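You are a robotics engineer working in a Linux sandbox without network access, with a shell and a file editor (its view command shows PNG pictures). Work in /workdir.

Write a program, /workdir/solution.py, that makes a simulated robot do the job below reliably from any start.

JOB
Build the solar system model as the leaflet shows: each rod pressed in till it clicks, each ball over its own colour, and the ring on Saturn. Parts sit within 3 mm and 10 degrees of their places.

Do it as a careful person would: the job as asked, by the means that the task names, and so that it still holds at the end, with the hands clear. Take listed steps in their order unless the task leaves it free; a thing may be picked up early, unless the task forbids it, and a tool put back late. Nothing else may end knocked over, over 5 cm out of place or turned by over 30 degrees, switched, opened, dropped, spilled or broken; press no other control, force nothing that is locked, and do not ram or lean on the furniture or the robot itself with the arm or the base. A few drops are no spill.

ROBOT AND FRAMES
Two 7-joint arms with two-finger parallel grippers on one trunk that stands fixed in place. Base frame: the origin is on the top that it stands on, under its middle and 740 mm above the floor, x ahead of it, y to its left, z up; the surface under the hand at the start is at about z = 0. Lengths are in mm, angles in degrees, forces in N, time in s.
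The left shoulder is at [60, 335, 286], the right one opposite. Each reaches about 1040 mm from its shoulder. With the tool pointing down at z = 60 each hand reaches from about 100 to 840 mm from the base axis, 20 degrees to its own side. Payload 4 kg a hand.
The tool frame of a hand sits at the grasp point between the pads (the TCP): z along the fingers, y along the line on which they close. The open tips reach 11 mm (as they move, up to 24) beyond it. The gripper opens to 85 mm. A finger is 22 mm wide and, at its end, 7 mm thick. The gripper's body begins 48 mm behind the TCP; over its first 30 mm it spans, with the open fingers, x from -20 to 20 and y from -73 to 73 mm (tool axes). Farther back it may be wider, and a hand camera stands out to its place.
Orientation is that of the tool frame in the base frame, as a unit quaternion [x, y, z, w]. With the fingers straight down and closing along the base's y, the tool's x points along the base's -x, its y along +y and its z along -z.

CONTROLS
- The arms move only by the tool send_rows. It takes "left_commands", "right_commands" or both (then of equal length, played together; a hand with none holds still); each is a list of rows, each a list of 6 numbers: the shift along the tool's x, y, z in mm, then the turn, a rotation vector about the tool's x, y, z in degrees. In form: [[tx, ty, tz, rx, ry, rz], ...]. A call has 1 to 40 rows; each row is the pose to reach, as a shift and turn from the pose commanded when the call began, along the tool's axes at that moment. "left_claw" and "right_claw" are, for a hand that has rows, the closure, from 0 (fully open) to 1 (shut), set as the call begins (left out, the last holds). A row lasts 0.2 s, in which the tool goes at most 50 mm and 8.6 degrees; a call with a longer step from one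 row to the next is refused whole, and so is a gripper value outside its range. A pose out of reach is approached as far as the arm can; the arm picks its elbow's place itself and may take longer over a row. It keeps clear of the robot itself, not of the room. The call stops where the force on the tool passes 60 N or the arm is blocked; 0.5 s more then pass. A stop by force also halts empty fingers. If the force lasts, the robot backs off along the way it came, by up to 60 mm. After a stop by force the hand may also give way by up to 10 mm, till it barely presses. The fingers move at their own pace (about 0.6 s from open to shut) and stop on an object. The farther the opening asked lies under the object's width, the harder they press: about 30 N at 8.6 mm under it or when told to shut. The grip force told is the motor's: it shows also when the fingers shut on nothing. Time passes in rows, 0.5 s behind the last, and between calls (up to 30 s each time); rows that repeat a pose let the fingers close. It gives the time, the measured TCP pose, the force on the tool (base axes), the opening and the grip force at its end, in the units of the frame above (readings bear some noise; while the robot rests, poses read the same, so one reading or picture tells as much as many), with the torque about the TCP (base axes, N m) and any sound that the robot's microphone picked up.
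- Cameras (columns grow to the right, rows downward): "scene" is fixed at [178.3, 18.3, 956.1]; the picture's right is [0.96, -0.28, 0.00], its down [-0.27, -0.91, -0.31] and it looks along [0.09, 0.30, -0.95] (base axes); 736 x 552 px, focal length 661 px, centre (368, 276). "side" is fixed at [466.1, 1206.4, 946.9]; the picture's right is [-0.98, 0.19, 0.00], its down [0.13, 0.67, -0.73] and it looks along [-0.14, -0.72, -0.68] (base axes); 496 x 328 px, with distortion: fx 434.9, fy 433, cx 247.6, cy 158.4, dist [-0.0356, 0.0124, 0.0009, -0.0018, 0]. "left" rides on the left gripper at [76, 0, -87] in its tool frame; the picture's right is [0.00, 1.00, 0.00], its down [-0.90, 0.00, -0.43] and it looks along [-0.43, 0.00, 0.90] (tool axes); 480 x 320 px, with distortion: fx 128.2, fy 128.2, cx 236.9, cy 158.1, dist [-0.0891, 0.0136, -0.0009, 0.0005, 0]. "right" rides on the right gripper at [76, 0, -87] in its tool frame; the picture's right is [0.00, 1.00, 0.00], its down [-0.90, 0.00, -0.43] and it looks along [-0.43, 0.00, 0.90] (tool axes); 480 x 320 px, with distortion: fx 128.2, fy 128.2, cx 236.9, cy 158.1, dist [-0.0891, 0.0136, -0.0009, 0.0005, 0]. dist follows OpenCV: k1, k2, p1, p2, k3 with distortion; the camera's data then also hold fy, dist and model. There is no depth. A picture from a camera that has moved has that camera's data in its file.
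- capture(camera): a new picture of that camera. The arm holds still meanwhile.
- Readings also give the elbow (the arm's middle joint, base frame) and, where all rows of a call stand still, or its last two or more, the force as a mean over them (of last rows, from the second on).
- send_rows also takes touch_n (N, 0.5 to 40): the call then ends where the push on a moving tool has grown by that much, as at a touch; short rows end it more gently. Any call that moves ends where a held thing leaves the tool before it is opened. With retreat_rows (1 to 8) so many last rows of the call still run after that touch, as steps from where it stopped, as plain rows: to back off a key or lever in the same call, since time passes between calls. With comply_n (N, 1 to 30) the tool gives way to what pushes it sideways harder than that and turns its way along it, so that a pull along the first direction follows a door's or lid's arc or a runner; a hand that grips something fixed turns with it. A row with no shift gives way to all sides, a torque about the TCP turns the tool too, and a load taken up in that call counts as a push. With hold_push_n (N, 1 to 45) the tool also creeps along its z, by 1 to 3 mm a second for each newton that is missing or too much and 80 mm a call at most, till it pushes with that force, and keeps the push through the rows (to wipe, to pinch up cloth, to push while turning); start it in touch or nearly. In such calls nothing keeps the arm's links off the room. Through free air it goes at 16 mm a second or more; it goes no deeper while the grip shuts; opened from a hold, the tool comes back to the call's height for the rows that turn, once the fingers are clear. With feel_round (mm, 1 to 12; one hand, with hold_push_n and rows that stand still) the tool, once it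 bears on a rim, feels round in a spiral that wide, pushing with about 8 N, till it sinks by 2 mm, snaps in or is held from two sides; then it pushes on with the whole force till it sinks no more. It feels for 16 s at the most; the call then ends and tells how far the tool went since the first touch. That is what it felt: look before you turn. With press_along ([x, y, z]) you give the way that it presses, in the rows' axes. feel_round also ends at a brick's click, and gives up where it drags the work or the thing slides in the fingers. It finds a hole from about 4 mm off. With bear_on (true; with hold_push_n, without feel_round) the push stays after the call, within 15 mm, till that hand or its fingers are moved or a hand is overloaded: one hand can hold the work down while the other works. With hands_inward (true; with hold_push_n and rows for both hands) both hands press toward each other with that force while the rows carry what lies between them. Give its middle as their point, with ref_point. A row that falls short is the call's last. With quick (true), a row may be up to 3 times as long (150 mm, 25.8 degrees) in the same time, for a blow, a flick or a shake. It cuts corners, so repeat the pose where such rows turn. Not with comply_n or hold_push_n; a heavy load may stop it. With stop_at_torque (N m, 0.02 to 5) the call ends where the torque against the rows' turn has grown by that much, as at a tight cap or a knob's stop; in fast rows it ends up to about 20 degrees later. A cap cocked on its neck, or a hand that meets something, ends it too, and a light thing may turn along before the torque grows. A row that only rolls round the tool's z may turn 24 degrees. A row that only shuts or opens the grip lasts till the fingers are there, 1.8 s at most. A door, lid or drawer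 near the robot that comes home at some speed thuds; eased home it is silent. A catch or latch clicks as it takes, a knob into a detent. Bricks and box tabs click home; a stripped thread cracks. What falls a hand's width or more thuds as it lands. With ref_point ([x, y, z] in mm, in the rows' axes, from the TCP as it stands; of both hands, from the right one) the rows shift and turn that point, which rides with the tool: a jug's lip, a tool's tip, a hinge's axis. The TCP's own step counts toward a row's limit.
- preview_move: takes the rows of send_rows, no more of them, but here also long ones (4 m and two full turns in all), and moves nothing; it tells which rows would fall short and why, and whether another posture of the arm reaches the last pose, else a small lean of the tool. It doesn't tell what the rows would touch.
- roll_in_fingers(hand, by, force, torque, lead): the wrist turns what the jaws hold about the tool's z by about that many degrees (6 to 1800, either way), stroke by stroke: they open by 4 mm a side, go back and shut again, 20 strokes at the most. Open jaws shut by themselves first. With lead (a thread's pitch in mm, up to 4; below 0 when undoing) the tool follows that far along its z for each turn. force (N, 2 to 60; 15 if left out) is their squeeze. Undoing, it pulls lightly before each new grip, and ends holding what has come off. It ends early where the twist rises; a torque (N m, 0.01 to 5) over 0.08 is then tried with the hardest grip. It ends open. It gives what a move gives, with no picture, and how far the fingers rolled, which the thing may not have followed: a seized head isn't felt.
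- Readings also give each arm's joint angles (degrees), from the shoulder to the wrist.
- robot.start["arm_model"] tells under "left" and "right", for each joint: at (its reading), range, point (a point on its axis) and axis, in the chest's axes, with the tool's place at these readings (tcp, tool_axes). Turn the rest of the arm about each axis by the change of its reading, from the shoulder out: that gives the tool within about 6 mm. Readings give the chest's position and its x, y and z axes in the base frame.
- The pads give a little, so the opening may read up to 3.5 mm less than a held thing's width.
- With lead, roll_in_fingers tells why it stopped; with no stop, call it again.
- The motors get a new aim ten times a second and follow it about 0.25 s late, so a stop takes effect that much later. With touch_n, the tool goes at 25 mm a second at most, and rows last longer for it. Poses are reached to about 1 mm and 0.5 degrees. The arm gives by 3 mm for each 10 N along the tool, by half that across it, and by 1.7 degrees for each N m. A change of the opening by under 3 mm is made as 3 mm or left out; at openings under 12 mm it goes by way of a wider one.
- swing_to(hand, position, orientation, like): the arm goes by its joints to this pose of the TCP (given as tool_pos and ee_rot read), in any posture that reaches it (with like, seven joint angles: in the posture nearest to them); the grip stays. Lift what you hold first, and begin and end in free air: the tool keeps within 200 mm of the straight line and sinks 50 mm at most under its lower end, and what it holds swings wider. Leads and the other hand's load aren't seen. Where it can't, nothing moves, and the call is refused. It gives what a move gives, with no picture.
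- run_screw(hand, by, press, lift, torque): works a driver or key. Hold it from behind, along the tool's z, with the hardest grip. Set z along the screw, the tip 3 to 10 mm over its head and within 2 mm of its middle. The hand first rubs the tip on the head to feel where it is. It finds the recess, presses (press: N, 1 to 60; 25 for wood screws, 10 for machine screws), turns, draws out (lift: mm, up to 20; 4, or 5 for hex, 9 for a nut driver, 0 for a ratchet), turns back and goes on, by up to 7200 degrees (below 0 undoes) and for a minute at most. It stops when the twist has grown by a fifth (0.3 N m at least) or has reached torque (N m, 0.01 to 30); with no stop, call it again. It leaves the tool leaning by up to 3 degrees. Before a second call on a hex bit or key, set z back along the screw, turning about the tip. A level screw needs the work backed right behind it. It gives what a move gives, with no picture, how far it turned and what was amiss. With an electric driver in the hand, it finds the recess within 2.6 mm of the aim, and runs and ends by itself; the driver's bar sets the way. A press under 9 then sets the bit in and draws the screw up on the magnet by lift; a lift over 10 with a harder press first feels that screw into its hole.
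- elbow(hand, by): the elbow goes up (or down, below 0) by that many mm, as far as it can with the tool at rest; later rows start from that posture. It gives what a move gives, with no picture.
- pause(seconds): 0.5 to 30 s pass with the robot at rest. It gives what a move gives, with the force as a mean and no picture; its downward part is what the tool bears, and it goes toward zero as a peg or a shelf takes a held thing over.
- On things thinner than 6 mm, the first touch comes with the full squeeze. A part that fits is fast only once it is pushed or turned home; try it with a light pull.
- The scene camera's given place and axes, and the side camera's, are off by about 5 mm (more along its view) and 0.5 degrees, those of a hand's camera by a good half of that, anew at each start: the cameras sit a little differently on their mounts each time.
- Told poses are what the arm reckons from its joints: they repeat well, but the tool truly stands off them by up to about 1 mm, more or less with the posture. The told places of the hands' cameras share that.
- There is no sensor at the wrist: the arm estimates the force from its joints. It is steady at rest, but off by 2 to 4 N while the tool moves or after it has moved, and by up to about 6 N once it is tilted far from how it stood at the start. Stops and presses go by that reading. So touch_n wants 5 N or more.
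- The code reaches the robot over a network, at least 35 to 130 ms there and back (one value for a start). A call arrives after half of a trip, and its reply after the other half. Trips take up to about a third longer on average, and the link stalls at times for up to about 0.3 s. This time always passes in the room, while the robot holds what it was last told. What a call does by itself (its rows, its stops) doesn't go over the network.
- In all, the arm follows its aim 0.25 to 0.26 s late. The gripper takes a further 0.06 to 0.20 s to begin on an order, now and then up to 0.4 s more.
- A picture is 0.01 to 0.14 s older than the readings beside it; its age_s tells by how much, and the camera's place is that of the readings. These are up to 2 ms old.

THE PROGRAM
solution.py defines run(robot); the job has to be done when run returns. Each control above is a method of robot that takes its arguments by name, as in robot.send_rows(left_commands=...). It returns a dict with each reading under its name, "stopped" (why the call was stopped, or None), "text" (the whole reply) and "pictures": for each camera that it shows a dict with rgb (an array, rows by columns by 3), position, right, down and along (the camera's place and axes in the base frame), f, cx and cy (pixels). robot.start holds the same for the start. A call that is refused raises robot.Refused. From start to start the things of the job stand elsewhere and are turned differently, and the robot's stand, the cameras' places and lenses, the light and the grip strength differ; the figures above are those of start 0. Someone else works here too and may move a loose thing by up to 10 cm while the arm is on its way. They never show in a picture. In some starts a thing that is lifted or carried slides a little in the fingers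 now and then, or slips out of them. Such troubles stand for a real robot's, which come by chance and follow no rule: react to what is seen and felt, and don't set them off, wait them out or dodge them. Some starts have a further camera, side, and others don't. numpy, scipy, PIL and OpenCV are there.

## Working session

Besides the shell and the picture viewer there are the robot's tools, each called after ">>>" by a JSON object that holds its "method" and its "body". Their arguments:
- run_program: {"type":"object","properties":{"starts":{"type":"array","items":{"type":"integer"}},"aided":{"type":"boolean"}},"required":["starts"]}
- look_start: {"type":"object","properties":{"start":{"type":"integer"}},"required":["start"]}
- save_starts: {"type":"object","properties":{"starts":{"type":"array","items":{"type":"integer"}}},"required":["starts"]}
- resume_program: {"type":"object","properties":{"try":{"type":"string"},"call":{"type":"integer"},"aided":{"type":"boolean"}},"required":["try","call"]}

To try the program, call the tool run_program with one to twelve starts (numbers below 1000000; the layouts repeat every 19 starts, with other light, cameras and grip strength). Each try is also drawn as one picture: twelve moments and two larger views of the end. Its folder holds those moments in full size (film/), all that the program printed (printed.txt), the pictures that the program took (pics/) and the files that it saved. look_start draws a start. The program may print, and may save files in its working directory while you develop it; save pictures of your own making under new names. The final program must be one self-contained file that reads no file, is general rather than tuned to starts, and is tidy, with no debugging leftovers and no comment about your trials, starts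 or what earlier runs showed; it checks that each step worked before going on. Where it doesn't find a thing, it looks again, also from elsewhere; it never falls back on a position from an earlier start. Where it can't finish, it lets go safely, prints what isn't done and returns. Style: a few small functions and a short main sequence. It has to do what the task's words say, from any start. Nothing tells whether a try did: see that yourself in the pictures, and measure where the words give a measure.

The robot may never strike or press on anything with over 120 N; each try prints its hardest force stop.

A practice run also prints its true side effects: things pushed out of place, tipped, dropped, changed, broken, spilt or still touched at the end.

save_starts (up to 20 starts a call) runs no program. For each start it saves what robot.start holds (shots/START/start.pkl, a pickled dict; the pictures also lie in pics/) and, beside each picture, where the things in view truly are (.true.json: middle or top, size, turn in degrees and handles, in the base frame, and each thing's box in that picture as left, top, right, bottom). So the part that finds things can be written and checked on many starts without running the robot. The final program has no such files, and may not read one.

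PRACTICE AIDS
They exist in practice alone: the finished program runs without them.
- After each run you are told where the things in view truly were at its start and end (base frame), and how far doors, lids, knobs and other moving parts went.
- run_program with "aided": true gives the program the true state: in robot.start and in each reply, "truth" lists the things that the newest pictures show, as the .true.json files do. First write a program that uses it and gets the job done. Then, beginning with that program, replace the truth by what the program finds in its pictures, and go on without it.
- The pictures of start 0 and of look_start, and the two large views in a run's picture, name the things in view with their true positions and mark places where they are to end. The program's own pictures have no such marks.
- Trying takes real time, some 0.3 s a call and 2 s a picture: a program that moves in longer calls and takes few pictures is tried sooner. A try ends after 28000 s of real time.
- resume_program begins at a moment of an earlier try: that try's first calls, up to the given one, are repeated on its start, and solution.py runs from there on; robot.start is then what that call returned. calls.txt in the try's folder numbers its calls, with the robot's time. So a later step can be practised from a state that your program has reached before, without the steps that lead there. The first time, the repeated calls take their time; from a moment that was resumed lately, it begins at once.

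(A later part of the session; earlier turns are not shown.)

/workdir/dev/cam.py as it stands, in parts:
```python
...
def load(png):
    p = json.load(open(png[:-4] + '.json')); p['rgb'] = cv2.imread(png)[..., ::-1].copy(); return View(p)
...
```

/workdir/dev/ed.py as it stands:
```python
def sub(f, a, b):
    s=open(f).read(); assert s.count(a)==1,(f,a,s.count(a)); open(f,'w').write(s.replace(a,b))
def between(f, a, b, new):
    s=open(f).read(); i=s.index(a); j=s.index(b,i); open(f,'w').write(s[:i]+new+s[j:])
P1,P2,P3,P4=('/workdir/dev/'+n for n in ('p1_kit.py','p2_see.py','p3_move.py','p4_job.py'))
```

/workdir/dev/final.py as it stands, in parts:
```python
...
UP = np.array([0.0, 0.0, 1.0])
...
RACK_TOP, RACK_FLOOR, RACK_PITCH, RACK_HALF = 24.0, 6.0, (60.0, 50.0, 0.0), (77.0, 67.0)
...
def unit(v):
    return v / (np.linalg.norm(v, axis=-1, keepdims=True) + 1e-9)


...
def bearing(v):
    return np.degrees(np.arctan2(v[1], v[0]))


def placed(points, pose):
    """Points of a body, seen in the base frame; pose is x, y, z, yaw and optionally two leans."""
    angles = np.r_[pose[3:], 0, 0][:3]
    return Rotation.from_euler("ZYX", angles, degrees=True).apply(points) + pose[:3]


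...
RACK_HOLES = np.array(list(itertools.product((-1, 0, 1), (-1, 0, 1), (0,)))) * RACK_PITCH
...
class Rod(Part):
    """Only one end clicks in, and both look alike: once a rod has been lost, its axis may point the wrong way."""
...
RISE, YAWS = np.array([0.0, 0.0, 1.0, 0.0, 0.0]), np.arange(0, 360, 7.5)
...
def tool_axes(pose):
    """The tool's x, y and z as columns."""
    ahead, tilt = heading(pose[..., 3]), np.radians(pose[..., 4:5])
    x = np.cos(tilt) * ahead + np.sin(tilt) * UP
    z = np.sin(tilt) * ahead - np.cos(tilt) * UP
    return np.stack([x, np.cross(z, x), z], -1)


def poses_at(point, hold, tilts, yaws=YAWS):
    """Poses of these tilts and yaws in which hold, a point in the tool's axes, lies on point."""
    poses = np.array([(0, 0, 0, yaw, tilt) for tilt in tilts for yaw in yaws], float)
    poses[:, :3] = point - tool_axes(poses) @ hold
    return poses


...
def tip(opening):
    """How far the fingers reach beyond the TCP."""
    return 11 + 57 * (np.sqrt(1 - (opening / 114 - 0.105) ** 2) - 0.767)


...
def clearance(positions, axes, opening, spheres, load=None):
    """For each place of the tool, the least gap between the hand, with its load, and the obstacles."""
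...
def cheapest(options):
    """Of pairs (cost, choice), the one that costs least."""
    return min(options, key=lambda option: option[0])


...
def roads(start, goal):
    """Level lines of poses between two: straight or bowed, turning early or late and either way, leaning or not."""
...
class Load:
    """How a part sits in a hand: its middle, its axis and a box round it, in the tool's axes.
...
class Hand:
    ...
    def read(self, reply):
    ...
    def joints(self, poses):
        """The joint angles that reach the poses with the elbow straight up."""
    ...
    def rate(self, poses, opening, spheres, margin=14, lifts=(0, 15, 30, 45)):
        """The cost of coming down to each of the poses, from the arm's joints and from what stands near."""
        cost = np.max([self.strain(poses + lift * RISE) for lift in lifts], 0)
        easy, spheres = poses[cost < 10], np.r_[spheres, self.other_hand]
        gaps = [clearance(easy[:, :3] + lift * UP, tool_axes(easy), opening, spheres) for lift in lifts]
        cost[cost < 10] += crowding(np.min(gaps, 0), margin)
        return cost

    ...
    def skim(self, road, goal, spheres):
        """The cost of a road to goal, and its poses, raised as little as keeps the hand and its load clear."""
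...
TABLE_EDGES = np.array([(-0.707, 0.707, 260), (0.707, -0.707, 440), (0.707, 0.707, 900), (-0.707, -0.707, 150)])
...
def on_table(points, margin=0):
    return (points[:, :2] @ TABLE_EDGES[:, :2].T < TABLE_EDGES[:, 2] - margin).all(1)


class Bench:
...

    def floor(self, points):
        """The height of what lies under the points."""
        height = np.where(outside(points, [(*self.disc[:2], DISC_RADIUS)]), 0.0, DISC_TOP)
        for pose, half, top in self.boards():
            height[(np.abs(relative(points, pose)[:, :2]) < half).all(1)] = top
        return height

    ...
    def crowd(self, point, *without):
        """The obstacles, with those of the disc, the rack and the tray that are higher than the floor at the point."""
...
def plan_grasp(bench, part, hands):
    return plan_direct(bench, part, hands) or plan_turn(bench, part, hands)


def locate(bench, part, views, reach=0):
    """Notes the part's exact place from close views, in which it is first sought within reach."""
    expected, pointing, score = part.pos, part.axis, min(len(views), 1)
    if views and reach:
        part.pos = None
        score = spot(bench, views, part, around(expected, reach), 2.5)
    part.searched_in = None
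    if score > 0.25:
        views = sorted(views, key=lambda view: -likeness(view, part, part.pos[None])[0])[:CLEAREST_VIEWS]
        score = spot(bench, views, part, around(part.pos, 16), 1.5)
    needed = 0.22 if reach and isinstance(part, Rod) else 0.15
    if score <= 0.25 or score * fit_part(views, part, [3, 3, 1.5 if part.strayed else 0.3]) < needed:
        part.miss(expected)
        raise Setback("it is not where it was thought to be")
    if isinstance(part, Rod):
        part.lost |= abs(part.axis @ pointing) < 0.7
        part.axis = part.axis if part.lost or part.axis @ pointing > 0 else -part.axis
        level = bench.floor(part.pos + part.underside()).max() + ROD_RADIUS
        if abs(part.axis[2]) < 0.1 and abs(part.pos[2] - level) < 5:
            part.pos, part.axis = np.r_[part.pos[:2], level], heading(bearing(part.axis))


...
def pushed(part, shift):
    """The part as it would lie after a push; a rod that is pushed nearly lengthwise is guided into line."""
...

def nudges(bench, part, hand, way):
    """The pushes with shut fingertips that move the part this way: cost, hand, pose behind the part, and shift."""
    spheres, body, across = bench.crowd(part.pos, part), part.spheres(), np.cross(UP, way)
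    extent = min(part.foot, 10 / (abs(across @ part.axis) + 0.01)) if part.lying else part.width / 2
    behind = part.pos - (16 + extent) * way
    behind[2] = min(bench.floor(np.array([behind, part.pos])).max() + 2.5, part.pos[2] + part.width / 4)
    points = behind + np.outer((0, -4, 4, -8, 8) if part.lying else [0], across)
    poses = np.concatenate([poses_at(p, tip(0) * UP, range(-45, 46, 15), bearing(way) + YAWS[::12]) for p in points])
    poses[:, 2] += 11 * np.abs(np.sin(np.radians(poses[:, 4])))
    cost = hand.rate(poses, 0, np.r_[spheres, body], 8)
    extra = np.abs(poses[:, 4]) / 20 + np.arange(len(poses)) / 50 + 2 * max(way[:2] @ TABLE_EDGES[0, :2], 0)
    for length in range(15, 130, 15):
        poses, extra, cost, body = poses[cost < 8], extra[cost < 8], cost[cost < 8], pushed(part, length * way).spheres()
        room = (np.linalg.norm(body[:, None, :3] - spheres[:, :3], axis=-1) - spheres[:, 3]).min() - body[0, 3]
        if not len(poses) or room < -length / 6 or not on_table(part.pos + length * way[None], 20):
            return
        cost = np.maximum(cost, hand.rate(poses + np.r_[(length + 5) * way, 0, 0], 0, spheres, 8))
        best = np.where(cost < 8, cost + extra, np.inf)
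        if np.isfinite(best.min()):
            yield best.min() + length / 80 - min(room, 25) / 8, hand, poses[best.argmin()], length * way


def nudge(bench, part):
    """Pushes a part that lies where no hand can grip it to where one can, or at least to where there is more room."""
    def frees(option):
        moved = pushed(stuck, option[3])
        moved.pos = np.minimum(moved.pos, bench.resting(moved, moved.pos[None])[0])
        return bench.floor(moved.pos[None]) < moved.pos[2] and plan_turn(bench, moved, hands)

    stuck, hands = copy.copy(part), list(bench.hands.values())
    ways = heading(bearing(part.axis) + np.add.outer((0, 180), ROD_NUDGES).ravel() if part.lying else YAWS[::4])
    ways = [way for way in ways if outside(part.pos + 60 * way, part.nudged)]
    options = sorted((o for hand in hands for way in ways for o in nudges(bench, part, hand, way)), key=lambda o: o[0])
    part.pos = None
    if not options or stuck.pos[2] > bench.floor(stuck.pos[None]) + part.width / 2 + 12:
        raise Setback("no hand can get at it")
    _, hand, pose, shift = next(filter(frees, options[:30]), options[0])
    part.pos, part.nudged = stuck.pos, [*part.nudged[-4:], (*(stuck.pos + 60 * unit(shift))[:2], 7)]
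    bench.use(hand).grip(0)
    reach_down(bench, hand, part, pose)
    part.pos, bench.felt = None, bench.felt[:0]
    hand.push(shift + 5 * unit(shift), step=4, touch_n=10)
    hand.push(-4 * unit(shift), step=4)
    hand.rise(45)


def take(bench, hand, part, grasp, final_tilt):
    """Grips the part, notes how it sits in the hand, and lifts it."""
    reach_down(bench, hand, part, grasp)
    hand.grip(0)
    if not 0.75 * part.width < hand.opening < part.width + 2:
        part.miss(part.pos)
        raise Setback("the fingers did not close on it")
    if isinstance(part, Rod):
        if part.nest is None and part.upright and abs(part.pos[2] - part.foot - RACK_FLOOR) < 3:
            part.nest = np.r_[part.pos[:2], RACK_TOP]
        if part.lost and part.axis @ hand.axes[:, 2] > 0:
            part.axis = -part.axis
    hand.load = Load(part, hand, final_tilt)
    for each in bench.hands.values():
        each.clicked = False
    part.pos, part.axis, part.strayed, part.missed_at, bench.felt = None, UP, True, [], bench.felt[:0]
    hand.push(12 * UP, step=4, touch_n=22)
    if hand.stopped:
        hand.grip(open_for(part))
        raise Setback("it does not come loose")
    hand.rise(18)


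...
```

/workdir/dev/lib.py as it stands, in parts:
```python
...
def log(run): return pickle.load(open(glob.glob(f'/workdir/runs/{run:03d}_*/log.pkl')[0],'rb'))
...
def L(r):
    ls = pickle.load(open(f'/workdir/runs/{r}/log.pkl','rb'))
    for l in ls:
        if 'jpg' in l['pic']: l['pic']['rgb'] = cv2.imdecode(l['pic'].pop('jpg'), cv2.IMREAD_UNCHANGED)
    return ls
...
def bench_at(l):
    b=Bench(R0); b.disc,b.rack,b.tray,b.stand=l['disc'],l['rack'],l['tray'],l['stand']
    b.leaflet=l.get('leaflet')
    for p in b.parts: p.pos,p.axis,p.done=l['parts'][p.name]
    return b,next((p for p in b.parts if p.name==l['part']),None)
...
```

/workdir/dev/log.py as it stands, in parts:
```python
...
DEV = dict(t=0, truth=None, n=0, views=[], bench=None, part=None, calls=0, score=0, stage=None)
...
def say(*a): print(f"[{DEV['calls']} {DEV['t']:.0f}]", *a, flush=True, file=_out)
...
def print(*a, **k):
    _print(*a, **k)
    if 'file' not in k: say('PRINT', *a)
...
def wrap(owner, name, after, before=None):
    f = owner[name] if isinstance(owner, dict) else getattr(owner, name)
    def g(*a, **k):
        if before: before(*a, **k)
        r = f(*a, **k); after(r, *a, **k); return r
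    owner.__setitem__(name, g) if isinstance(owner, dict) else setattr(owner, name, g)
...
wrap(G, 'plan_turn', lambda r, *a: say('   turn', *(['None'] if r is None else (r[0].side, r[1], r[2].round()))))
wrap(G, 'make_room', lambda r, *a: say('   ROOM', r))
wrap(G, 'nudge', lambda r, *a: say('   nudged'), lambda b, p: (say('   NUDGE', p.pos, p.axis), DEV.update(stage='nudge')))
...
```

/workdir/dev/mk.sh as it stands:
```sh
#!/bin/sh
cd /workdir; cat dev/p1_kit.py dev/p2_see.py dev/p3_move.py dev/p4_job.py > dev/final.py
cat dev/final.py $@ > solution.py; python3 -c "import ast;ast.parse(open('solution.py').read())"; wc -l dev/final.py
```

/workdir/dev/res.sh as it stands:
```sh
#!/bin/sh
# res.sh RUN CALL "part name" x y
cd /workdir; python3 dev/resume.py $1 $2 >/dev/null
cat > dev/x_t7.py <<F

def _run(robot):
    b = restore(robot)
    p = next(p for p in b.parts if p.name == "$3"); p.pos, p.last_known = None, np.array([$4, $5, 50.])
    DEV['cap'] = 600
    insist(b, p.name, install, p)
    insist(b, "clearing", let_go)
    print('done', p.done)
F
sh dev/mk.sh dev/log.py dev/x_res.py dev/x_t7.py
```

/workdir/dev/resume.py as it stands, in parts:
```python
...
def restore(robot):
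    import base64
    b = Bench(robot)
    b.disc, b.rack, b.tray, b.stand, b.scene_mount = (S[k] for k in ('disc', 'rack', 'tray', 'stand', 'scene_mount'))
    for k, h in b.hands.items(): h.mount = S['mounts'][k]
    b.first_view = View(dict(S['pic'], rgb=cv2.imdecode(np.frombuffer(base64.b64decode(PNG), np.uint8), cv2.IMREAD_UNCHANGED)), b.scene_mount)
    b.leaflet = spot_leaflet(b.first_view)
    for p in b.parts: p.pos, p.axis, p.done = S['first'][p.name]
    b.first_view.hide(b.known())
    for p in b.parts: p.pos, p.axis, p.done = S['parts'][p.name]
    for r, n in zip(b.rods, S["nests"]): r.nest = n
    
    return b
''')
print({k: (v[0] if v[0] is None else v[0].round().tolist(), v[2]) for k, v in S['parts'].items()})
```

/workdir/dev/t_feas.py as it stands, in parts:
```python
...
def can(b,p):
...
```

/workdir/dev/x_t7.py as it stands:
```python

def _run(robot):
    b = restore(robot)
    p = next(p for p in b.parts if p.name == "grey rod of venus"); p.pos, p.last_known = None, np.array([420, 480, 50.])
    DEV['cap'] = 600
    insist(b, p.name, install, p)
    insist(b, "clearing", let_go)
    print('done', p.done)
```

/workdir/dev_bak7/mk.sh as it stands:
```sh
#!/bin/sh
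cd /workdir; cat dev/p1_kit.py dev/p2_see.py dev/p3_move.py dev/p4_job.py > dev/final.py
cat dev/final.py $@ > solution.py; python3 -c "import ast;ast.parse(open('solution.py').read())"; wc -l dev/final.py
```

View /workdir/tmp/m1.png

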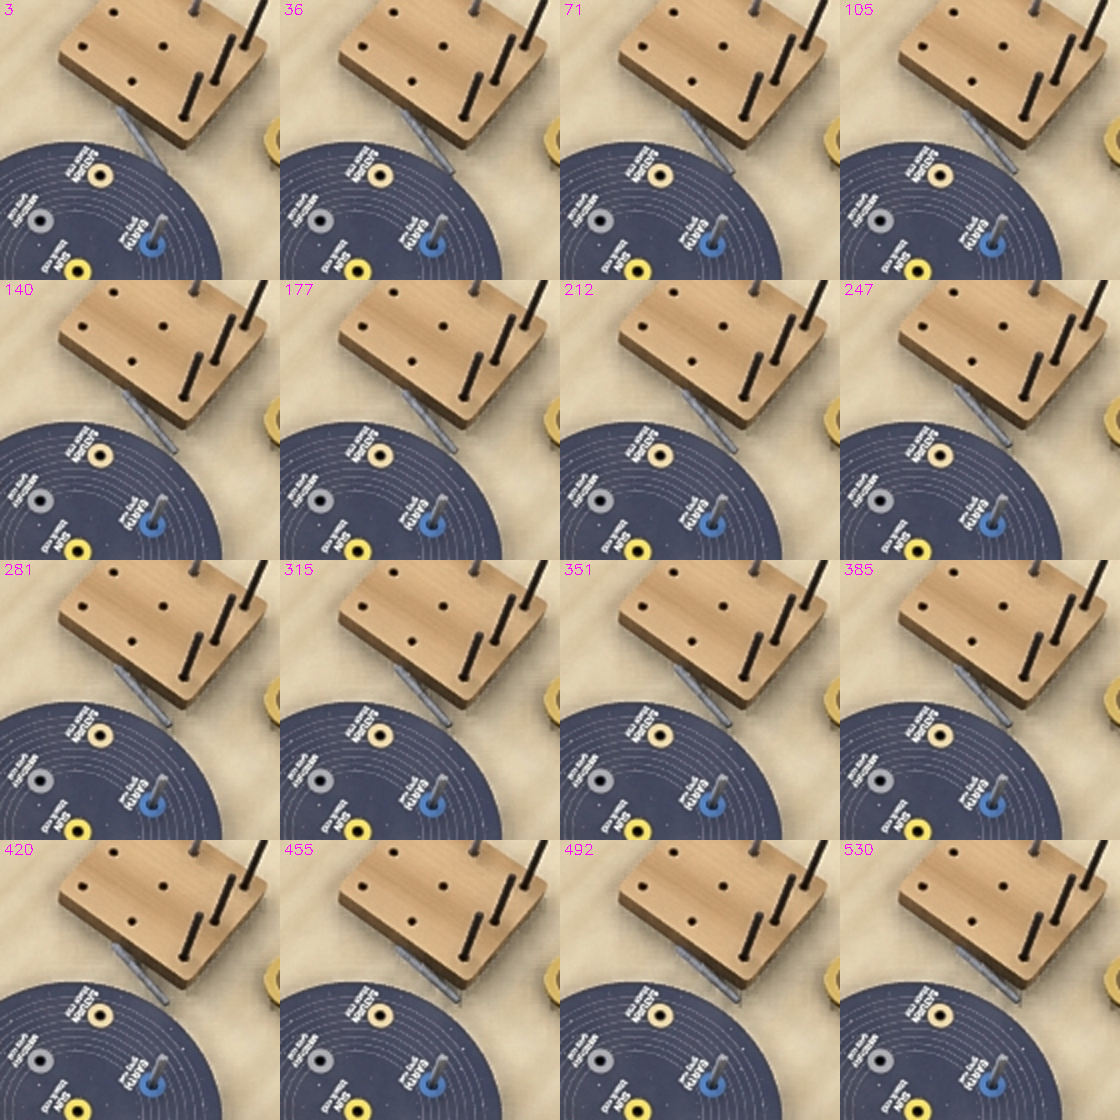

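```bash
cd /workdir; cat > /tmp/e.py <<'E'
exec(open('/workdir/dev/ed.py').read())
between(P4, 'def nudges(', 'def nudge(', '''def poses_behind(bench, part, way):
    """Poses from which shut fingertips, going this way, meet the part: a rod at its end, unless it is to roll."""
    along = way @ part.axis
    contact = part.pos - np.sign(along) * part.foot * part.axis * (part.lying and abs(along) > 0.8)
    run_up = (13 + part.width / 2) * way
    behind = contact - run_up
    behind[2] = bench.floor(np.array([behind, part.pos])).max() + 2.5
    points = behind + np.outer((0, -4, 4, -7, 7, -10.5, 10.5) if part.lying else [0], np.cross(UP, way))
    points[:, 2] = np.minimum(points[:, 2], part.pos[2] - 1.5)
    poses = np.concatenate([poses_at(p, tip(0) * UP, range(-45, 46, 15), bearing(way) + YAWS[::12]) for p in points])
    poses[:, 2] += 11 * np.abs(np.sin(np.radians(poses[:, 4])))
    return poses[clearance(poses[:, :3] + run_up, tool_axes(poses), 0, np.r_[contact, 0][None]) < part.width / 8]


def nudges(bench, part, hand, way):
    """The pushes that move the part this way: cost, hand, pose behind the part, and shift."""
    spheres, poses = bench.crowd(part.pos, part), poses_behind(bench, part, way)
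    cost = hand.rate(poses, 0, np.r_[spheres, part.spheres()], 8) if len(poses) else np.zeros(0)
    extra = np.abs(poses[:, 4]) / 20 + np.arange(len(poses)) / 60 + 2 * max(way[:2] @ TABLE_EDGES[0, :2], 0)
    for length in range(15, 130, 15):
        poses, extra, cost = poses[cost < 8], extra[cost < 8], cost[cost < 8]
        body = pushed(part, length * way).spheres()
        room = (np.linalg.norm(body[:, None, :3] - spheres[:, :3], axis=-1) - spheres[:, 3]).min() - body[0, 3]
        if not len(poses) or room < -2 - length / 6 or not on_table(part.pos + length * way[None], 20):
            return
        cost = np.maximum(cost, hand.rate(poses + np.r_[(length + 5) * way, 0, 0], 0, spheres, 8))
        best = np.where(cost < 8, cost + extra, np.inf)
        if np.isfinite(best.min()):
            yield best.min() + length / 80 - min(room, 25) / 8, hand, poses[best.argmin()], length * way


''')
sub(P4, '''            part.nest = np.r_[part.pos[:2], RACK_TOP]
''', '''            bench.note_nest(part)
''')
sub(P4, '''    def floor(self, points):''', '''    def note_nest(self, rod):
        """Notes the hole that the rod stands in, which also tells more exactly where the rack is."""
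        rod.nest = np.r_[rod.pos[:2], RACK_TOP]
        for hole in [] if self.rack is None else placed(RACK_HOLES, self.rack):
            if np.linalg.norm((rod.nest - hole)[:2]) < 8:
                self.rack = self.rack + np.r_[(rod.nest - hole)[:2], 0, 0]

    def floor(self, points):''')
sub(P4, 'abs(part.axis[2]) < 0.1 and abs(part.pos[2] - level) < 5', 'abs(part.axis[2]) < 0.17 and abs(part.pos[2] - level) < 7')
sub('/workdir/dev/log.py', "wrap(G, 'make_room'", "wrap(G, 'reach_down', nop, lambda b, h, p, pose: DEV['stage'] == 'nudge' and say('   from', h.side, pose, np.round(p.nudged[-1])))\nwrap(G, 'make_room'")
sub('/workdir/dev/resume.py', "r.nest = n\n", "r.nest = n\n    for r in b.rods:\n        if r.nest is not None: q = Rod(r.planet); q.pos = r.nest; b.note_nest(q)\n")
E
python3 /tmp/e.py; cat > /tmp/a.py <<'E'
exec(open('/workdir/dev/t_feas.py').read().split("if __name__")[0])
V=1
for run,call,pos,axis in (('037_start232',291,(420.6,456,4),(-.41,.91,0)),('037_start232',291,(423.4,466.5,4),(-.68,.73,0)),('037_start232',1300,(420.6,456,4),(-.41,.91,0)),('036_start225',74,(422,464,4),(-.57,.82,0)),('036_start225',692,(389,503,4),(-.65,.76,0))):
    l=[l for l in L(run) if l['call']<=call][-1]; b,p=bench_at(l); b.rack=np.array([452.5,544.4,6,315]); p.pos=np.array(pos,float); p.axis=unit(np.array(axis,float)); p.lost=p.strayed=True
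    t0=time.time(); r=plan_grasp(b,p,list(b.hands.values())); print(run,call,p.name,r and (r[0].side,r[1],r[2]),can(b,p),f'{time.time()-t0:.0f}s',flush=True)
E
python3 /tmp/a.py;  timeout 500 python3 dev/t_feas.py rod-gap,rod-rack,rod-edge,ball-tray,ball-disc 30
```

```text
037_start232 291 grey rod of venus None None 2s
  nudged [423.4 466.5   4. ] [433.6 455.5   4. ]
  nudged [433.6 455.5   4. ] [419.1 459.4   4. ]
037_start232 291 grey rod of venus None nudge2 4s
  nudged [420.6 456.    4. ] [483.4 391.5   4. ]
037_start232 1300 grey rod of venus None nudge1 2s
  nudged [422. 464.   4.] [411.4 474.6   4. ]
  nudged [411.4 474.6   4. ] [424.2 466.8   4. ]
036_start225 74 white rod of neptune None None 6s
  nudged [389. 503.   4.] [467.  411.8   4. ]
036_start225 692 white rod of neptune None nudge1 5s
rod-gap {'grip': 28, 'nudge2': 1, 'later nudge1': 1} 11s []
rod-rack {'grip': 26, 'nudge1': 3, 'nudge2': 1} 9s []
rod-edge {'nudge1': 24, 'grip': 3, 'nudge2': 1, 'later nudge1': 1, None: 1} 79s [(21, 215, 435)]
ball-tray {'grip': 30} 17s []
ball-disc {'grip': 24, 'bare nudge1': 1, 'bare grip': 4, None: 1} 18s [(11, 318, 354)]
```

```bash
cd /workdir; sh dev/res.sh 037_start232 269 "grey rod of venus" 420 480; sed -i 's/^    insist(b, p.name, install, p)/    for q in b.rods[5:7]: insist(b, q.name, install, q)\n    insist(b, p.name, install, p, attempts=4)/; s/= 600/= 450/' dev/x_t7.py; sh dev/mk.sh dev/log.py dev/x_res.py dev/x_t7.py
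```

```text
1578 dev/final.py
1578 dev/final.py
```

>>> {"method": "resume_program", "body": {"try": "037_start232", "call": 269, "aided": true}}

```text
start 232: the program ran to its end; ended at 1512 s after 442 calls; force stops 0; side effects: none; picture: runs/039_start232/film.png
truly, at the start (base frame, mm): orbit disc middle [342.0, 324.0, 12.0], turned -130.0 degrees; sun ball middle [217.0, 139.0, 39.0], turned -135.0 degrees; mercury ball middle [132.0, 124.0, 23.0], turned -135.0 degrees; venus ball middle [8.0, 167.0, 25.0], turned -111.0 degrees; earth ball middle [166.0, 88.0, 26.0], turned -135.0 degrees; mars ball middle [115.0, 236.0, 24.0], turned -144.0 degrees; jupiter ball middle [115.0, 37.0, 35.0], turned -135.0 degrees; saturn ball middle [55.0, 98.0, 30.0], turned -135.0 degrees; uranus ball middle [157.0, 199.0, 28.0], turned -135.0 degrees; neptune ball middle [46.0, 209.0, 28.0], turned -135.0 degrees; planet ring middle [562.0, 435.0, 17.0], turned 135.0 degrees; long rod middle [460.0, 467.0, 57.0], turned 135.0 degrees; medium rod middle [417.0, 509.0, 46.0], turned 135.0 degrees; medium rod middle [453.0, 544.0, 46.0], turned 135.0 degrees; medium rod middle [488.0, 580.0, 46.0], turned 135.0 degrees; short rod middle [375.0, 552.0, 35.0], turned 135.0 degrees
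truly, at the end (base frame, mm): orbit disc middle [342.0, 324.0, 12.0], turned -129.0 degrees; sun ball middle [217.0, 139.0, 39.0], turned -135.0 degrees; mercury ball middle [132.0, 124.0, 23.0], turned -135.0 degrees; venus ball middle [8.0, 167.0, 25.0], turned -111.0 degrees; earth ball middle [166.0, 88.0, 26.0], turned -135.0 degrees; mars ball middle [115.0, 236.0, 24.0], turned -144.0 degrees; jupiter ball middle [115.0, 37.0, 35.0], turned -135.0 degrees; saturn ball middle [55.0, 98.0, 30.0], turned -135.0 degrees; uranus ball middle [157.0, 199.0, 28.0], turned -135.0 degrees; neptune ball middle [46.0, 209.0, 28.0], turned -135.0 degrees; planet ring middle [562.0, 435.0, 17.0], turned 135.0 degrees; long rod middle [374.0, 414.0, 60.0], turned 134.0 degrees; medium rod middle [411.0, 343.0, 49.0], turned 137.0 degrees; medium rod middle [395.0, 673.0, 4.0], turned 46.0 degrees; medium rod middle [314.0, 375.0, 49.0], turned 60.0 degrees; short rod middle [264.0, 242.0, 38.0], turned 113.0 degrees
grey rod of venus: it is not where it was thought to be
grey rod of venus: the fingers met something on the way down
grey rod of venus: it is not where it was thought to be
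grey rod of venus: the left hand did not get there (no rack hole was felt)
done False
end 892 s real, cpu 235
```

```bash
cd /workdir; grep -v "disc \[\|via \|like \|ELBOW\|turn None\|ROOM\|nudged" runs/039_start232/trace.txt | cut -c1-170 | tail -n +14 | head -70
```

```text
[68 636]    press [15.  0.] 14.4/0 1.2/4 0.6/9 0.4/13 -0.4/20 12.8/2
[68 636] == grey rod of venus
[72 640]    search 0.61 [421. 459.   4.] [-0.42, 0.91, 0.0] (array([ 0., -3.,  0.]), 90)
[93 688]    fit 4v score 0.66 sup 0.79 [421.  454.7   4. ] [-0.42, 0.91, 0.02] moved [-0.5 -0.8  0. ] true (array([-0. ,  1.3, -0. ]), 90)
[93 688]    NUDGE [421.  454.7   4. ] [-0.4  0.9  0. ]
[93 688]    turn left [345.  512.4  27.2 136.3 -38. ] 52.0
[94 694]    from left [457.7 417.9  26.5 236.7   0. ] [371. 488.   7.]
[106 716]    search 0.59 [379. 486.   4.] [-0.09, 1.0, 0.0] (array([ 3., -3.,  0.]), 90)
[127 770]    fit 4v score 0.63 sup 0.84 [381.5 484.1   4. ] [-0.18, 0.98, 0.0] moved [-0.5  1.6 -0. ] true (array([ 0.5, -1.1,  0. ]), 90)
[127 770]    turn left [383.4 473.   26.8 100.2  -8. ] -8.0
[136 791]    took left [383.4 473.   56.8 100.2  -8. ] open 7.9 hold [14.2  0.  20.9] 82.1
[143 810]    put [275.9 494.2  71.8  60.   -8. ] [281.6 503.9   4.1] [0.49, 0.87, -0.0]
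[165 848]    fit 4v score 0.81 sup 0.86 [281.2 503.4   3.7] [0.5, 0.87, -0.0] moved [-0.9  0.5 -0.3] true (array([-0.2, -0.4,  0.3]), 90)
[165 848]    turn left [295.  527.5  27.2  60.1 -38. ] 52.0
[172 866]    took left [295.  527.5  57.2  60.1 -38. ] open 7.9 hold [-7.2 -0.  35.4] 52.1
[214 932]    hops (0.3,-0.0)13.2 (-0.8,0.2)13.2 (-0.5,-0.5)12.7 (-0.2,-1.2)12.4 (-1.1,-1.8)12.3 (-0.9,-1.3)12.2 (0.1,-2.9)11.9 (-0.1,-2.8)11.6 (0.5,-2.5)11.6 (0.5,-2.6)11
[217 938]    put [488.2 601.3 128.1 270.   52. ] [488.8 576.6  55.7] [0.0, 0.0, 1.0]
[241 982]    fit 4v score 0.35 sup 0.56 [523.4 541.9  63.5]  moved [-0.9 -2.7 -0.5] true None
[241 982] PRINT grey rod of venus: it is not where it was thought to be
[244 993] == grey rod of venus
[246 993]    search 0.37 [541. 558.  28.] [0.82, 0.57, 0.0] (array([11.,  9., -8.]), 65)
[269 1040]    fit 4v score 0.41 sup 0.59 [564.7 555.6   7.3] [0.35, 0.93, -0.09] moved [-0.3 -1.9 -0.7] true (array([-12.7,  11.4,  12.7]), 65)
[269 1040]    turn left [570.6 571.3  26.8  69.4  -8. ] -8.0
[274 1055] PRINT grey rod of venus: the fingers met something on the way down
[277 1061] == grey rod of venus
[279 1061]    search 0.28 [535. 558.  28.] [0.87, 0.5, 0.0] (array([13.,  9., -7.]), 64)
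[281 1074]    search 0.29 [418. 465.   4.] [-0.64, 0.77, 0.0] None
[283 1097]    search 0.24 [403. 489.   4.] [-0.77, 0.64, 0.0] None
[286 1120]    search 0.30 [541. 561.  28.] [0.77, 0.64, 0.0] (array([ 7.,  6., -7.]), 64)
[288 1137]    search 0.36 [736. 537.   4.] [-0.71, 0.71, 0.0] None
[309 1188] PRINT grey rod of venus: it is not where it was thought to be
[312 1201] == grey rod of venus
[314 1201]    search 0.28 [535. 558.  28.] [0.87, 0.5, 0.0] (array([13.,  9., -7.]), 64)
[316 1214]    search 0.27 [421. 462.   4.] [-0.71, 0.71, 0.0] None
[318 1238]    search 0.24 [409. 483.   4.] [-0.77, 0.64, 0.0] None
[321 1264]    search 0.30 [541. 561.  28.] [0.77, 0.64, 0.0] (array([ 7.,  6., -7.]), 64)
[342 1314]    fit 4v score 0.57 sup 0.76 [546.8 568.3  23.7] [0.65, 0.72, -0.25] moved [-0.2  0.8 -0.4] true (array([ 1.2, -1.3, -2.7]), 64)
[342 1314]    turn left [540.3 561.3  50.7  47.5 -14. ] -14.0
[351 1333]    took left [540.3 561.3  80.7  47.5 -14. ] open 7.9 hold [16.  -0.  24.1] -89.6
[351 1333]    LOADED SWING left [540.3 561.3  80.7  47.5 -14. ] [274.6 510.7  81.2 315.  -14. ]
[359 1355]    put [274.6 510.7  84.5 315.  -14. ] [281.8 504.2  12.3] [-0.69, 0.68, 0.25]
[379 1393]    fit 4v score 0.73 sup 0.94 [282.3 505.2   3.9] [-0.7, 0.71, -0.0] moved [ 0.   0.5 -0.1] true (array([-0.3,  0.8,  0.1]), 90)
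[379 1393]    turn left [262.8 525.1  27.2 134.4 -38. ] 52.0
[386 1411]    took left [262.8 525.1  57.2 134.4 -38. ] open 7.9 hold [-7.5 -0.  35.3] 51.9
[432 1482]    hops (0.2,-0.2)13.2 (0.1,0.6)12.9 (-1.1,0.1)12.9 (-0.6,0.2)12.8 (-0.6,0.5)12.4 (-0.5,0.8)12.5 (-1.2,0.8)12.1 (-1.0,1.1)12.2 (-1.1,2.1)12.3 (-0.2,1.1)11.9 (-
[432 1482] PRINT grey rod of venus: the left hand did not get there (no rack hole was felt)
[437 1496]    hops (0.5,0.3)-4.1n
[440 1503]    put [428.6 638.3 117.7 315.   52. ] [445.3 622.3  44.9] [0.0, 0.0, 1.0]
[442 1512] PRINT done False
[442 1512] PRINT end 892 s real, cpu 235
```

```bash
cd /workdir; grep -h "^\[214 \|^\[432 " runs/039_start232/trace.txt | cut -c1-420; echo; for f in runs/0[23]*/trace.txt; do grep -v "ELBOW\|LOADED\|via" $f | grep -B1 "   put .*\[0.0, 0.0, 1.0\]" | grep -A1 hops | grep -v "^--" | paste - - | sed 's/\[[0-9]* [0-9]*\] *//g' | cut -c1-200; done | head -50; ls runs/039_start232/film
```

```text
[214 932]    hops (0.3,-0.0)13.2 (-0.8,0.2)13.2 (-0.5,-0.5)12.7 (-0.2,-1.2)12.4 (-1.1,-1.8)12.3 (-0.9,-1.3)12.2 (0.1,-2.9)11.9 (-0.1,-2.8)11.6 (0.5,-2.5)11.6 (0.5,-2.6)11.1 (1.0,-2.7)10.3 (0.0,-2.2)10.1 (0.7,-2.5)8.9 (0.9,-2.4)8.1 (0.8,-3.1)6.6
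[432 1482]    hops (0.2,-0.2)13.2 (0.1,0.6)12.9 (-1.1,0.1)12.9 (-0.6,0.2)12.8 (-0.6,0.5)12.4 (-0.5,0.8)12.5 (-1.2,0.8)12.1 (-1.0,1.1)12.2 (-1.1,2.1)12.3 (-0.2,1.1)11.9 (-0.1,1.0)11.9 (-0.2,1.0)11.9 (0.1,1.2)11.7 (0.0,1.3)11.8
[432 1482] PRINT grey rod of venus: the left hand did not get there (no rack hole was felt)

hops (-0.1,0.1)-2.7n	put [397.6 608.7 102.8 300.   52. ] [409.4 588.1  35.4] [0.0, 0.0, 1.0]
hops (0.3,-0.7)13.8 (-0.4,-0.5)13.6 (-0.1,0.6)14.4 (-0.3,-0.7)-2.6n	put [438.  644.7 117.7 285.   52. ] [444.7 622.6  46.5] [0.0, 0.0, 1.0]
hops (0.4,0.4)-3.0n	put [439.4 644.2 102.9 285.   52. ] [445.7 622.6  35. ] [0.0, 0.0, 1.0]
hops (0.3,-0.1)-2.8n	put [488.  602.  117.6 270.   52. ] [488.2 579.3  46.1] [0.0, 0.0, 1.0]
hops (0.1,0.2)-3.0n	put [488.  602.7 117.9 270.   52. ] [488.2 579.4  46. ] [0.0, 0.0, 1.0]
hops (0.1,0.4)-3.1n	put [488.  602.6 117.8 270.   52. ] [488.2 579.6  46. ] [0.0, 0.0, 1.0]
hops (-0.1,0.6)15.9 (-0.1,-0.2)15.9 (0.7,0.5)16.1 (-2.3,0.7)16.0 (1.7,-1.9)15.8 (-0.4,-2.1)15.9 (0.2,4.1)14.4 (-0.7,3.4)-2.1	put [439.  647.9 104.8 285.   52. ] [445.  625.5  35.9] [0.0, 0.0, 1.0]
hops (0.3,-0.4)-3.2n	put [439.7 644.5 102.7 285.   52. ] [446.1 621.7  34.9] [0.0, 0.0, 1.0]
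hops (0.3,0.1)-2.7n	put [530.1 560.6 127.7 270.   52. ] [530.4 537.4  46.3] [0.0, 0.0, 1.0]
hops (0.2,0.0)-4.0n	put [530.6 560.5 117.8 270.   52. ] [530.9 536.7  45. ] [0.0, 0.0, 1.0]
hops (-0.0,-0.2)-4.1n	put [398.4 606.5 102.8 300.   52. ] [409.8 586.4  33.9] [0.0, 0.0, 1.0]
hops (-0.2,0.1)-2.1n	put [398.4 606.5 102.8 300.   52. ] [409.7 586.7  35.9] [0.0, 0.0, 1.0]
hops (-0.1,0.2)-2.5n	put [398.3 606.7 103.4 300.   52. ] [409.8 586.8  35.6] [0.0, 0.0, 1.0]
hops (0.4,0.1)-2.0n	put [439.1 644.1 117.8 285.   52. ] [445.6 622.   47.1] [0.0, 0.0, 1.0]
hops (0.5,-0.2)-3.9n	put [398.2 607.8 102.6 300.   52. ] [410.1 587.9  34.1] [0.0, 0.0, 1.0]
hops (-0.1,0.5)-3.2n	put [397.9 607.7 103.1 300.   52. ] [409.7 587.6  34.8] [0.0, 0.0, 1.0]
hops (-0.1,0.4)-3.9n	put [439.3 644.8 117.9 285.   52. ] [445.3 622.7  45.2] [0.0, 0.0, 1.0]
hops (0.2,0.8)-3.0n	put [530.7 560.5 117.9 270.   52. ] [531.  538.5  45.9] [0.0, 0.0, 1.0]
hops (0.3,-0.0)13.2 (-0.8,0.2)13.2 (-0.5,-0.5)12.7 (-0.2,-1.2)12.4 (-1.1,-1.8)12.3 (-0.9,-1.3)12.2 (0.1,-2.9)11.9 (-0.1,-2.8)11.6 (0.5,-2.5)11.6 (0.5,-2.6)11.1 (1.0,-2.7)10.3 (0.0,-2.2)10.1 (0.7,-2.5)
hops (0.5,0.3)-4.1n	put [428.6 638.3 117.7 315.   52. ] [445.3 622.3  44.9] [0.0, 0.0, 1.0]
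00_531s.png
01_621s.png
02_640s.png
03_716s.png
04_797s.png
05_885s.png
06_993s.png
07_1051s.png
08_1117s.png
09_1201s.png
10_1355s.png
11_1512s.png
```

```bash
cd /workdir; head -14 runs/039_start232/trace.txt | cut -c1-200; grep -n "^\[17[0-9] \|^\[38[0-9] \|^\[39[0-9] \|^\[43[0-9] " runs/039_start232/trace.txt | cut -c1-200; python3 -c "
exec(open('/workdir/dev/lib.py').read())
l=L('039_start232')[-1]; print(l['nests'], l['rack'])"
```

```text
[0 0] == grey rod of mercury
[12 547]    fit 3v score 0.81 sup 0.97 [488.  579.9  46. ]  moved [-0.9 -1.  -0. ] true (array([0. , 0.1, 0. ]), 0)
[20 559]    took left [488.  580.4 100.6  82.5  -7. ] open 7.9 hold [ 2.5  0.  24.8] -7.2
[23 569]    disc [-0.2 -0.1  0.1  0. ]
[23 569]    seat [314.2 374.7  73.9   7.5  -7.2]
[25 575]    hops (0.0,0.0)1.0
[33 586]    ! heard: snap
[34 588]    press [7.5 0. ] 13.9/0 1.0/4 0.7/10 0.5/16 0.1/25 12.6/-0
[34 588] == black rod of saturn
[46 600]    fit 3v score 0.84 sup 0.97 [459.5 466.8  57. ]  moved [ 0.5  0.6 -0. ] true (array([0.5, 0.2, 0. ]), 0)
[54 611]    took left [459.5 466.8 115.6  15.    0. ] open 7.9 hold [-0.3  0.  28.8] -0.0
[57 619]    disc [ 0.3  0.3  0.4 -0. ]
[57 619]    seat [374.  414.4  88.8  15.   -0. ]
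[59 625]    hops (0.1,0.2)1.0
39:[172 866]    took left [295.  527.5  57.2  60.1 -38. ] open 7.9 hold [-7.2 -0.  35.4] 52.1
40:[175 881]    ELBOW {'hand': 'left', 'by': 59.454606141402735} [-52.3, 67.8, -5.2, 48.4, -27.7, 104.8, 141.7]
72:[386 1411]    took left [262.8 525.1  57.2 134.4 -38. ] open 7.9 hold [-7.5 -0.  35.3] 51.9
73:[389 1428]    ELBOW {'hand': 'left', 'by': 79.79918317100214} [-54.2, 68.3, -11.2, 48.1, -23.3, 103.8, 139.0]
74:[432 1482]    hops (0.2,-0.2)13.2 (0.1,0.6)12.9 (-1.1,0.1)12.9 (-0.6,0.2)12.8 (-0.6,0.5)12.4 (-0.5,0.8)12.5 (-1.2,0.8)12.1 (-1.0,1.1)12.2 (-1.1,2.1)12.3 (-0.2,1.1)11.9 (-0.1,1.0)11.9 (-0.2,1.0)11.9
75:[432 1482] PRINT grey rod of venus: the left hand did not get there (no rack hole was felt)
76:[437 1496]    hops (0.5,0.3)-4.1n
[array([374.7, 551.7,  24. ]), array([409.7, 587.1,  24. ]), array([445., 622.,  24.]), array([417.2, 509. ,  24. ]), array([452.4, 544.4,  24. ]), array([488. , 579.9,  24. ]), array([459.5, 466.8,  24. ]), None, None] [452.5 544.6   6.  315. ]
```

View /workdir/runs/039_start232/film/05_885s.png

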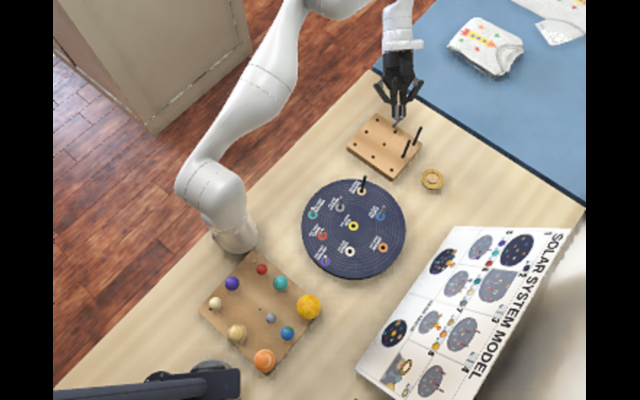

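```bash
cd /workdir; cat > /tmp/a.py <<'E'
exec(open('/workdir/dev/lib.py').read())
ls=L('039_start232')
for call,pos,axis,pose in ((165,(281.2,503.4,4),(.5,.87,0),(295,527.5,27.2,60.1,-38)),(379,(282.3,505.2,4),(-.7,.71,0),(262.8,525.1,27.2,134.4,-38))):
    l=[l for l in ls if l['call']<=call][-1]; b,p=bench_at(l); p.pos=np.array(pos,float); p.axis=unit(np.array(axis,float))
    h=b.hands['left']; h.pose=np.array(pose); h.pos=h.pose[:3]; h.axes=h.frame=tool_axes(h.pose); h.opening=8
    h.load=Load(p,h,52); print(h.load.middle,h.load.axis,h.load.box); p.pos=None; h.pose=h.pose+30*RISE
    goal=poses_at(np.array([488,579.9,49]),h.load.middle,[52],[270])[0]+40*RISE; sp=b.crowd(np.zeros(3))
    cost,road=cheapest(h.skim(r,goal,sp) for r in roads(h.pose,goal)); print(cost,len(road))
    for r,q in zip(road,h.joints(road)):
        A=tool_axes(r); pts=r[:3]+(h.load.middle+np.linspace(-40,40,17)[:,None]*h.load.axis)@A.T
        print(r.round(),pts[0].round(),(np.linalg.norm(pts[:,None]-sp[:,:3],axis=-1)-sp[:,3]).min().round()-4,q.round())
E
python3 /tmp/a.py | awk 'NR<6 || NR%3==0'; sed -n '438,450p;652,664p' runs/039_start232/calls.txt | paste - - - -
```

```text
[-7.6  0.  35.4] [ 0.8 -0.  -0.6] [[-39.1  23.9]
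 [ -4.    4. ]
 [ 10.8  60. ]]
2.2343988818721927 42
[297. 534.  57.  55. -37.] [258. 479.  33.] 47.0 [46. 48.  0. 97. -6. 71. -6.]
[299. 541.  57.  50. -36.] [256. 490.  31.] 46.0 [44. 48.  0. 97. -4. 70. -4.]
[304. 561.  57.  35. -32.] [251. 523.  27.] 41.0 [40. 47.  0. 97.  3. 68.  3.]
[310. 580.  57.  20. -28.] [251. 558.  22.] 42.0 [37. 45.  0. 99.  9. 63. 11.]
[316. 597.  57.   5. -23.] [257. 592.  17.] 45.0 [ 36.  42.   0. 102.  14.  56.  21.]
[324. 613.  57. -10. -18.] [269. 622.  12.] 47.0 [ 36.  39.   0. 107.  17.  48.  33.]
[332. 627.  57. -25. -12.] [286. 648.   6.] 48.0 [ 39.  37.   0. 110.  16.  39.  51.]
[341. 637.  57. -40.  -5.] [308. 665.   0.] 48.0 [ 44.  35.   0. 112.   8.  34.  77.]
[351. 645.  57. -55.   3.] [331. 675.  -5.] 47.0 [ 49.  36.   0. 109.  -5.  36. 108.]
[362. 650.  57. -69.  12.] [353. 675. -10.] 46.0 [ 53.  40.   0. 101. -14.  46. 133.]
[372. 652.  73. -82.  20.] [370. 669.   3.] 51.0 [ 55.  44.   0.  91. -16.  60. 146.]
[389. 652.  97. -90.  27.] [389. 659.  26.] 45.0 [ 54.  48.   0.  80. -16.  75. 151.]
[419. 643. 112. -90.  33.] [419. 643.  41.] 23.0 [ 53.  52.   0.  71. -19.  84. 150.]
[451. 626. 112. -90.  41.] [451. 616.  41.] 14.0 [ 52.  59.   0.  62. -24.  94. 148.]
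[481. 607. 112. -90.  50.] [481. 587.  44.] 16.0 [ 50.  66.   0.  52. -30. 103. 145.]
 [ -4.    4. ]
[266. 532.  57. 130. -36.] [309. 481.  32.] 32.0 [ 75.  40.   0. 126. -42.  46. -17.]
[274. 553.  57. 116. -31.] [302. 495.  26.] 45.0 [ 68.  39.   0. 118. -30.  49. -23.]
[282. 573.  57. 102. -25.] [295. 514.  19.] 62.0 [ 62.  39.   0. 112. -21.  50. -24.]
[291. 593.  57.  88. -19.] [290. 536.  14.] 60.0 [ 57.  39.   0. 109. -13.  50. -21.]
[302. 610.  57.  74. -14.] [287. 560.   8.] 62.0 [ 53.  38.   0. 108.  -7.  47. -16.]
[313. 625.  57.  59.  -8.] [289. 585.   3.] 68.0 [ 50.  37.   0. 109.  -2.  42.  -8.]
[325. 637.  57.  44.  -2.] [296. 608.  -2.] 75.0 [ 49.  35.   0. 112.   0.  35.   4.]
[339. 646.  57.  29.   4.] [309. 629.  -6.] 70.0 [ 49.  34.   0. 115.  -3.  27.  23.]
[354. 651.  57.  14.  10.] [327. 644.  -9.] 60.0 [ 52.  34.   0. 117. -17.  22.  53.]
[368. 653.  67.   1.  15.] [347. 652.  -1.] 53.0 [ 54.  33.   0. 117. -32.  24.  82.]
[379. 652.  97.  -8.  19.] [362. 654.  28.] 58.0 [ 57.  31.   0. 114. -35.  31.  94.]
[397. 648.  97. -23.  25.] [387. 652.  26.] 41.0 [ 59.  35.   0. 110. -41.  40. 115.]
[413. 643. 112. -36.  30.] [410. 645.  41.] 28.0 [ 60.  38.   0. 102. -40.  51. 125.]
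[432. 634. 112. -50.  36.] [434. 631.  41.] 13.0 [ 60.  44.   0.  93. -38.  63. 133.]
[451. 624. 112. -64.  42.] [456. 615.  41.] 13.0 [ 58.  51.   0.  81. -36.  76. 139.]
[471. 613. 112. -78.  47.] [474. 596.  43.] 15.0 [ 54.  59.   0.  66. -33.  91. 142.]
[488. 603. 117. -90.  52.] [488. 580.  49.] 21.0 [ 50.  67.   0.  50. -32. 105. 144.]
438 862.1 s send_rows	439 863.7 s send_rows	440 865.1 s send_rows	441 866.0 s send_rows
442 873.5 s send_rows	443 878.3 s send_rows	444 880.6 s elbow	445 881.5 s swing_to
446 883.2 s send_rows	447 885.3 s send_rows	448 886.2 s send_rows	449 887.0 s send_rows
450 889.0 s send_rows	652 1407.0 s send_rows	653 1408.7 s send_rows	654 1410.1 s send_rows
655 1411.0 s send_rows	656 1419.7 s send_rows	657 1425.1 s send_rows	658 1427.5 s elbow
659 1428.7 s swing_to	660 1430.4 s send_rows	661 1432.6 s send_rows	662 1433.5 s send_rows
663 1434.3 s send_rows	664 1436.0 s send_rows		
```

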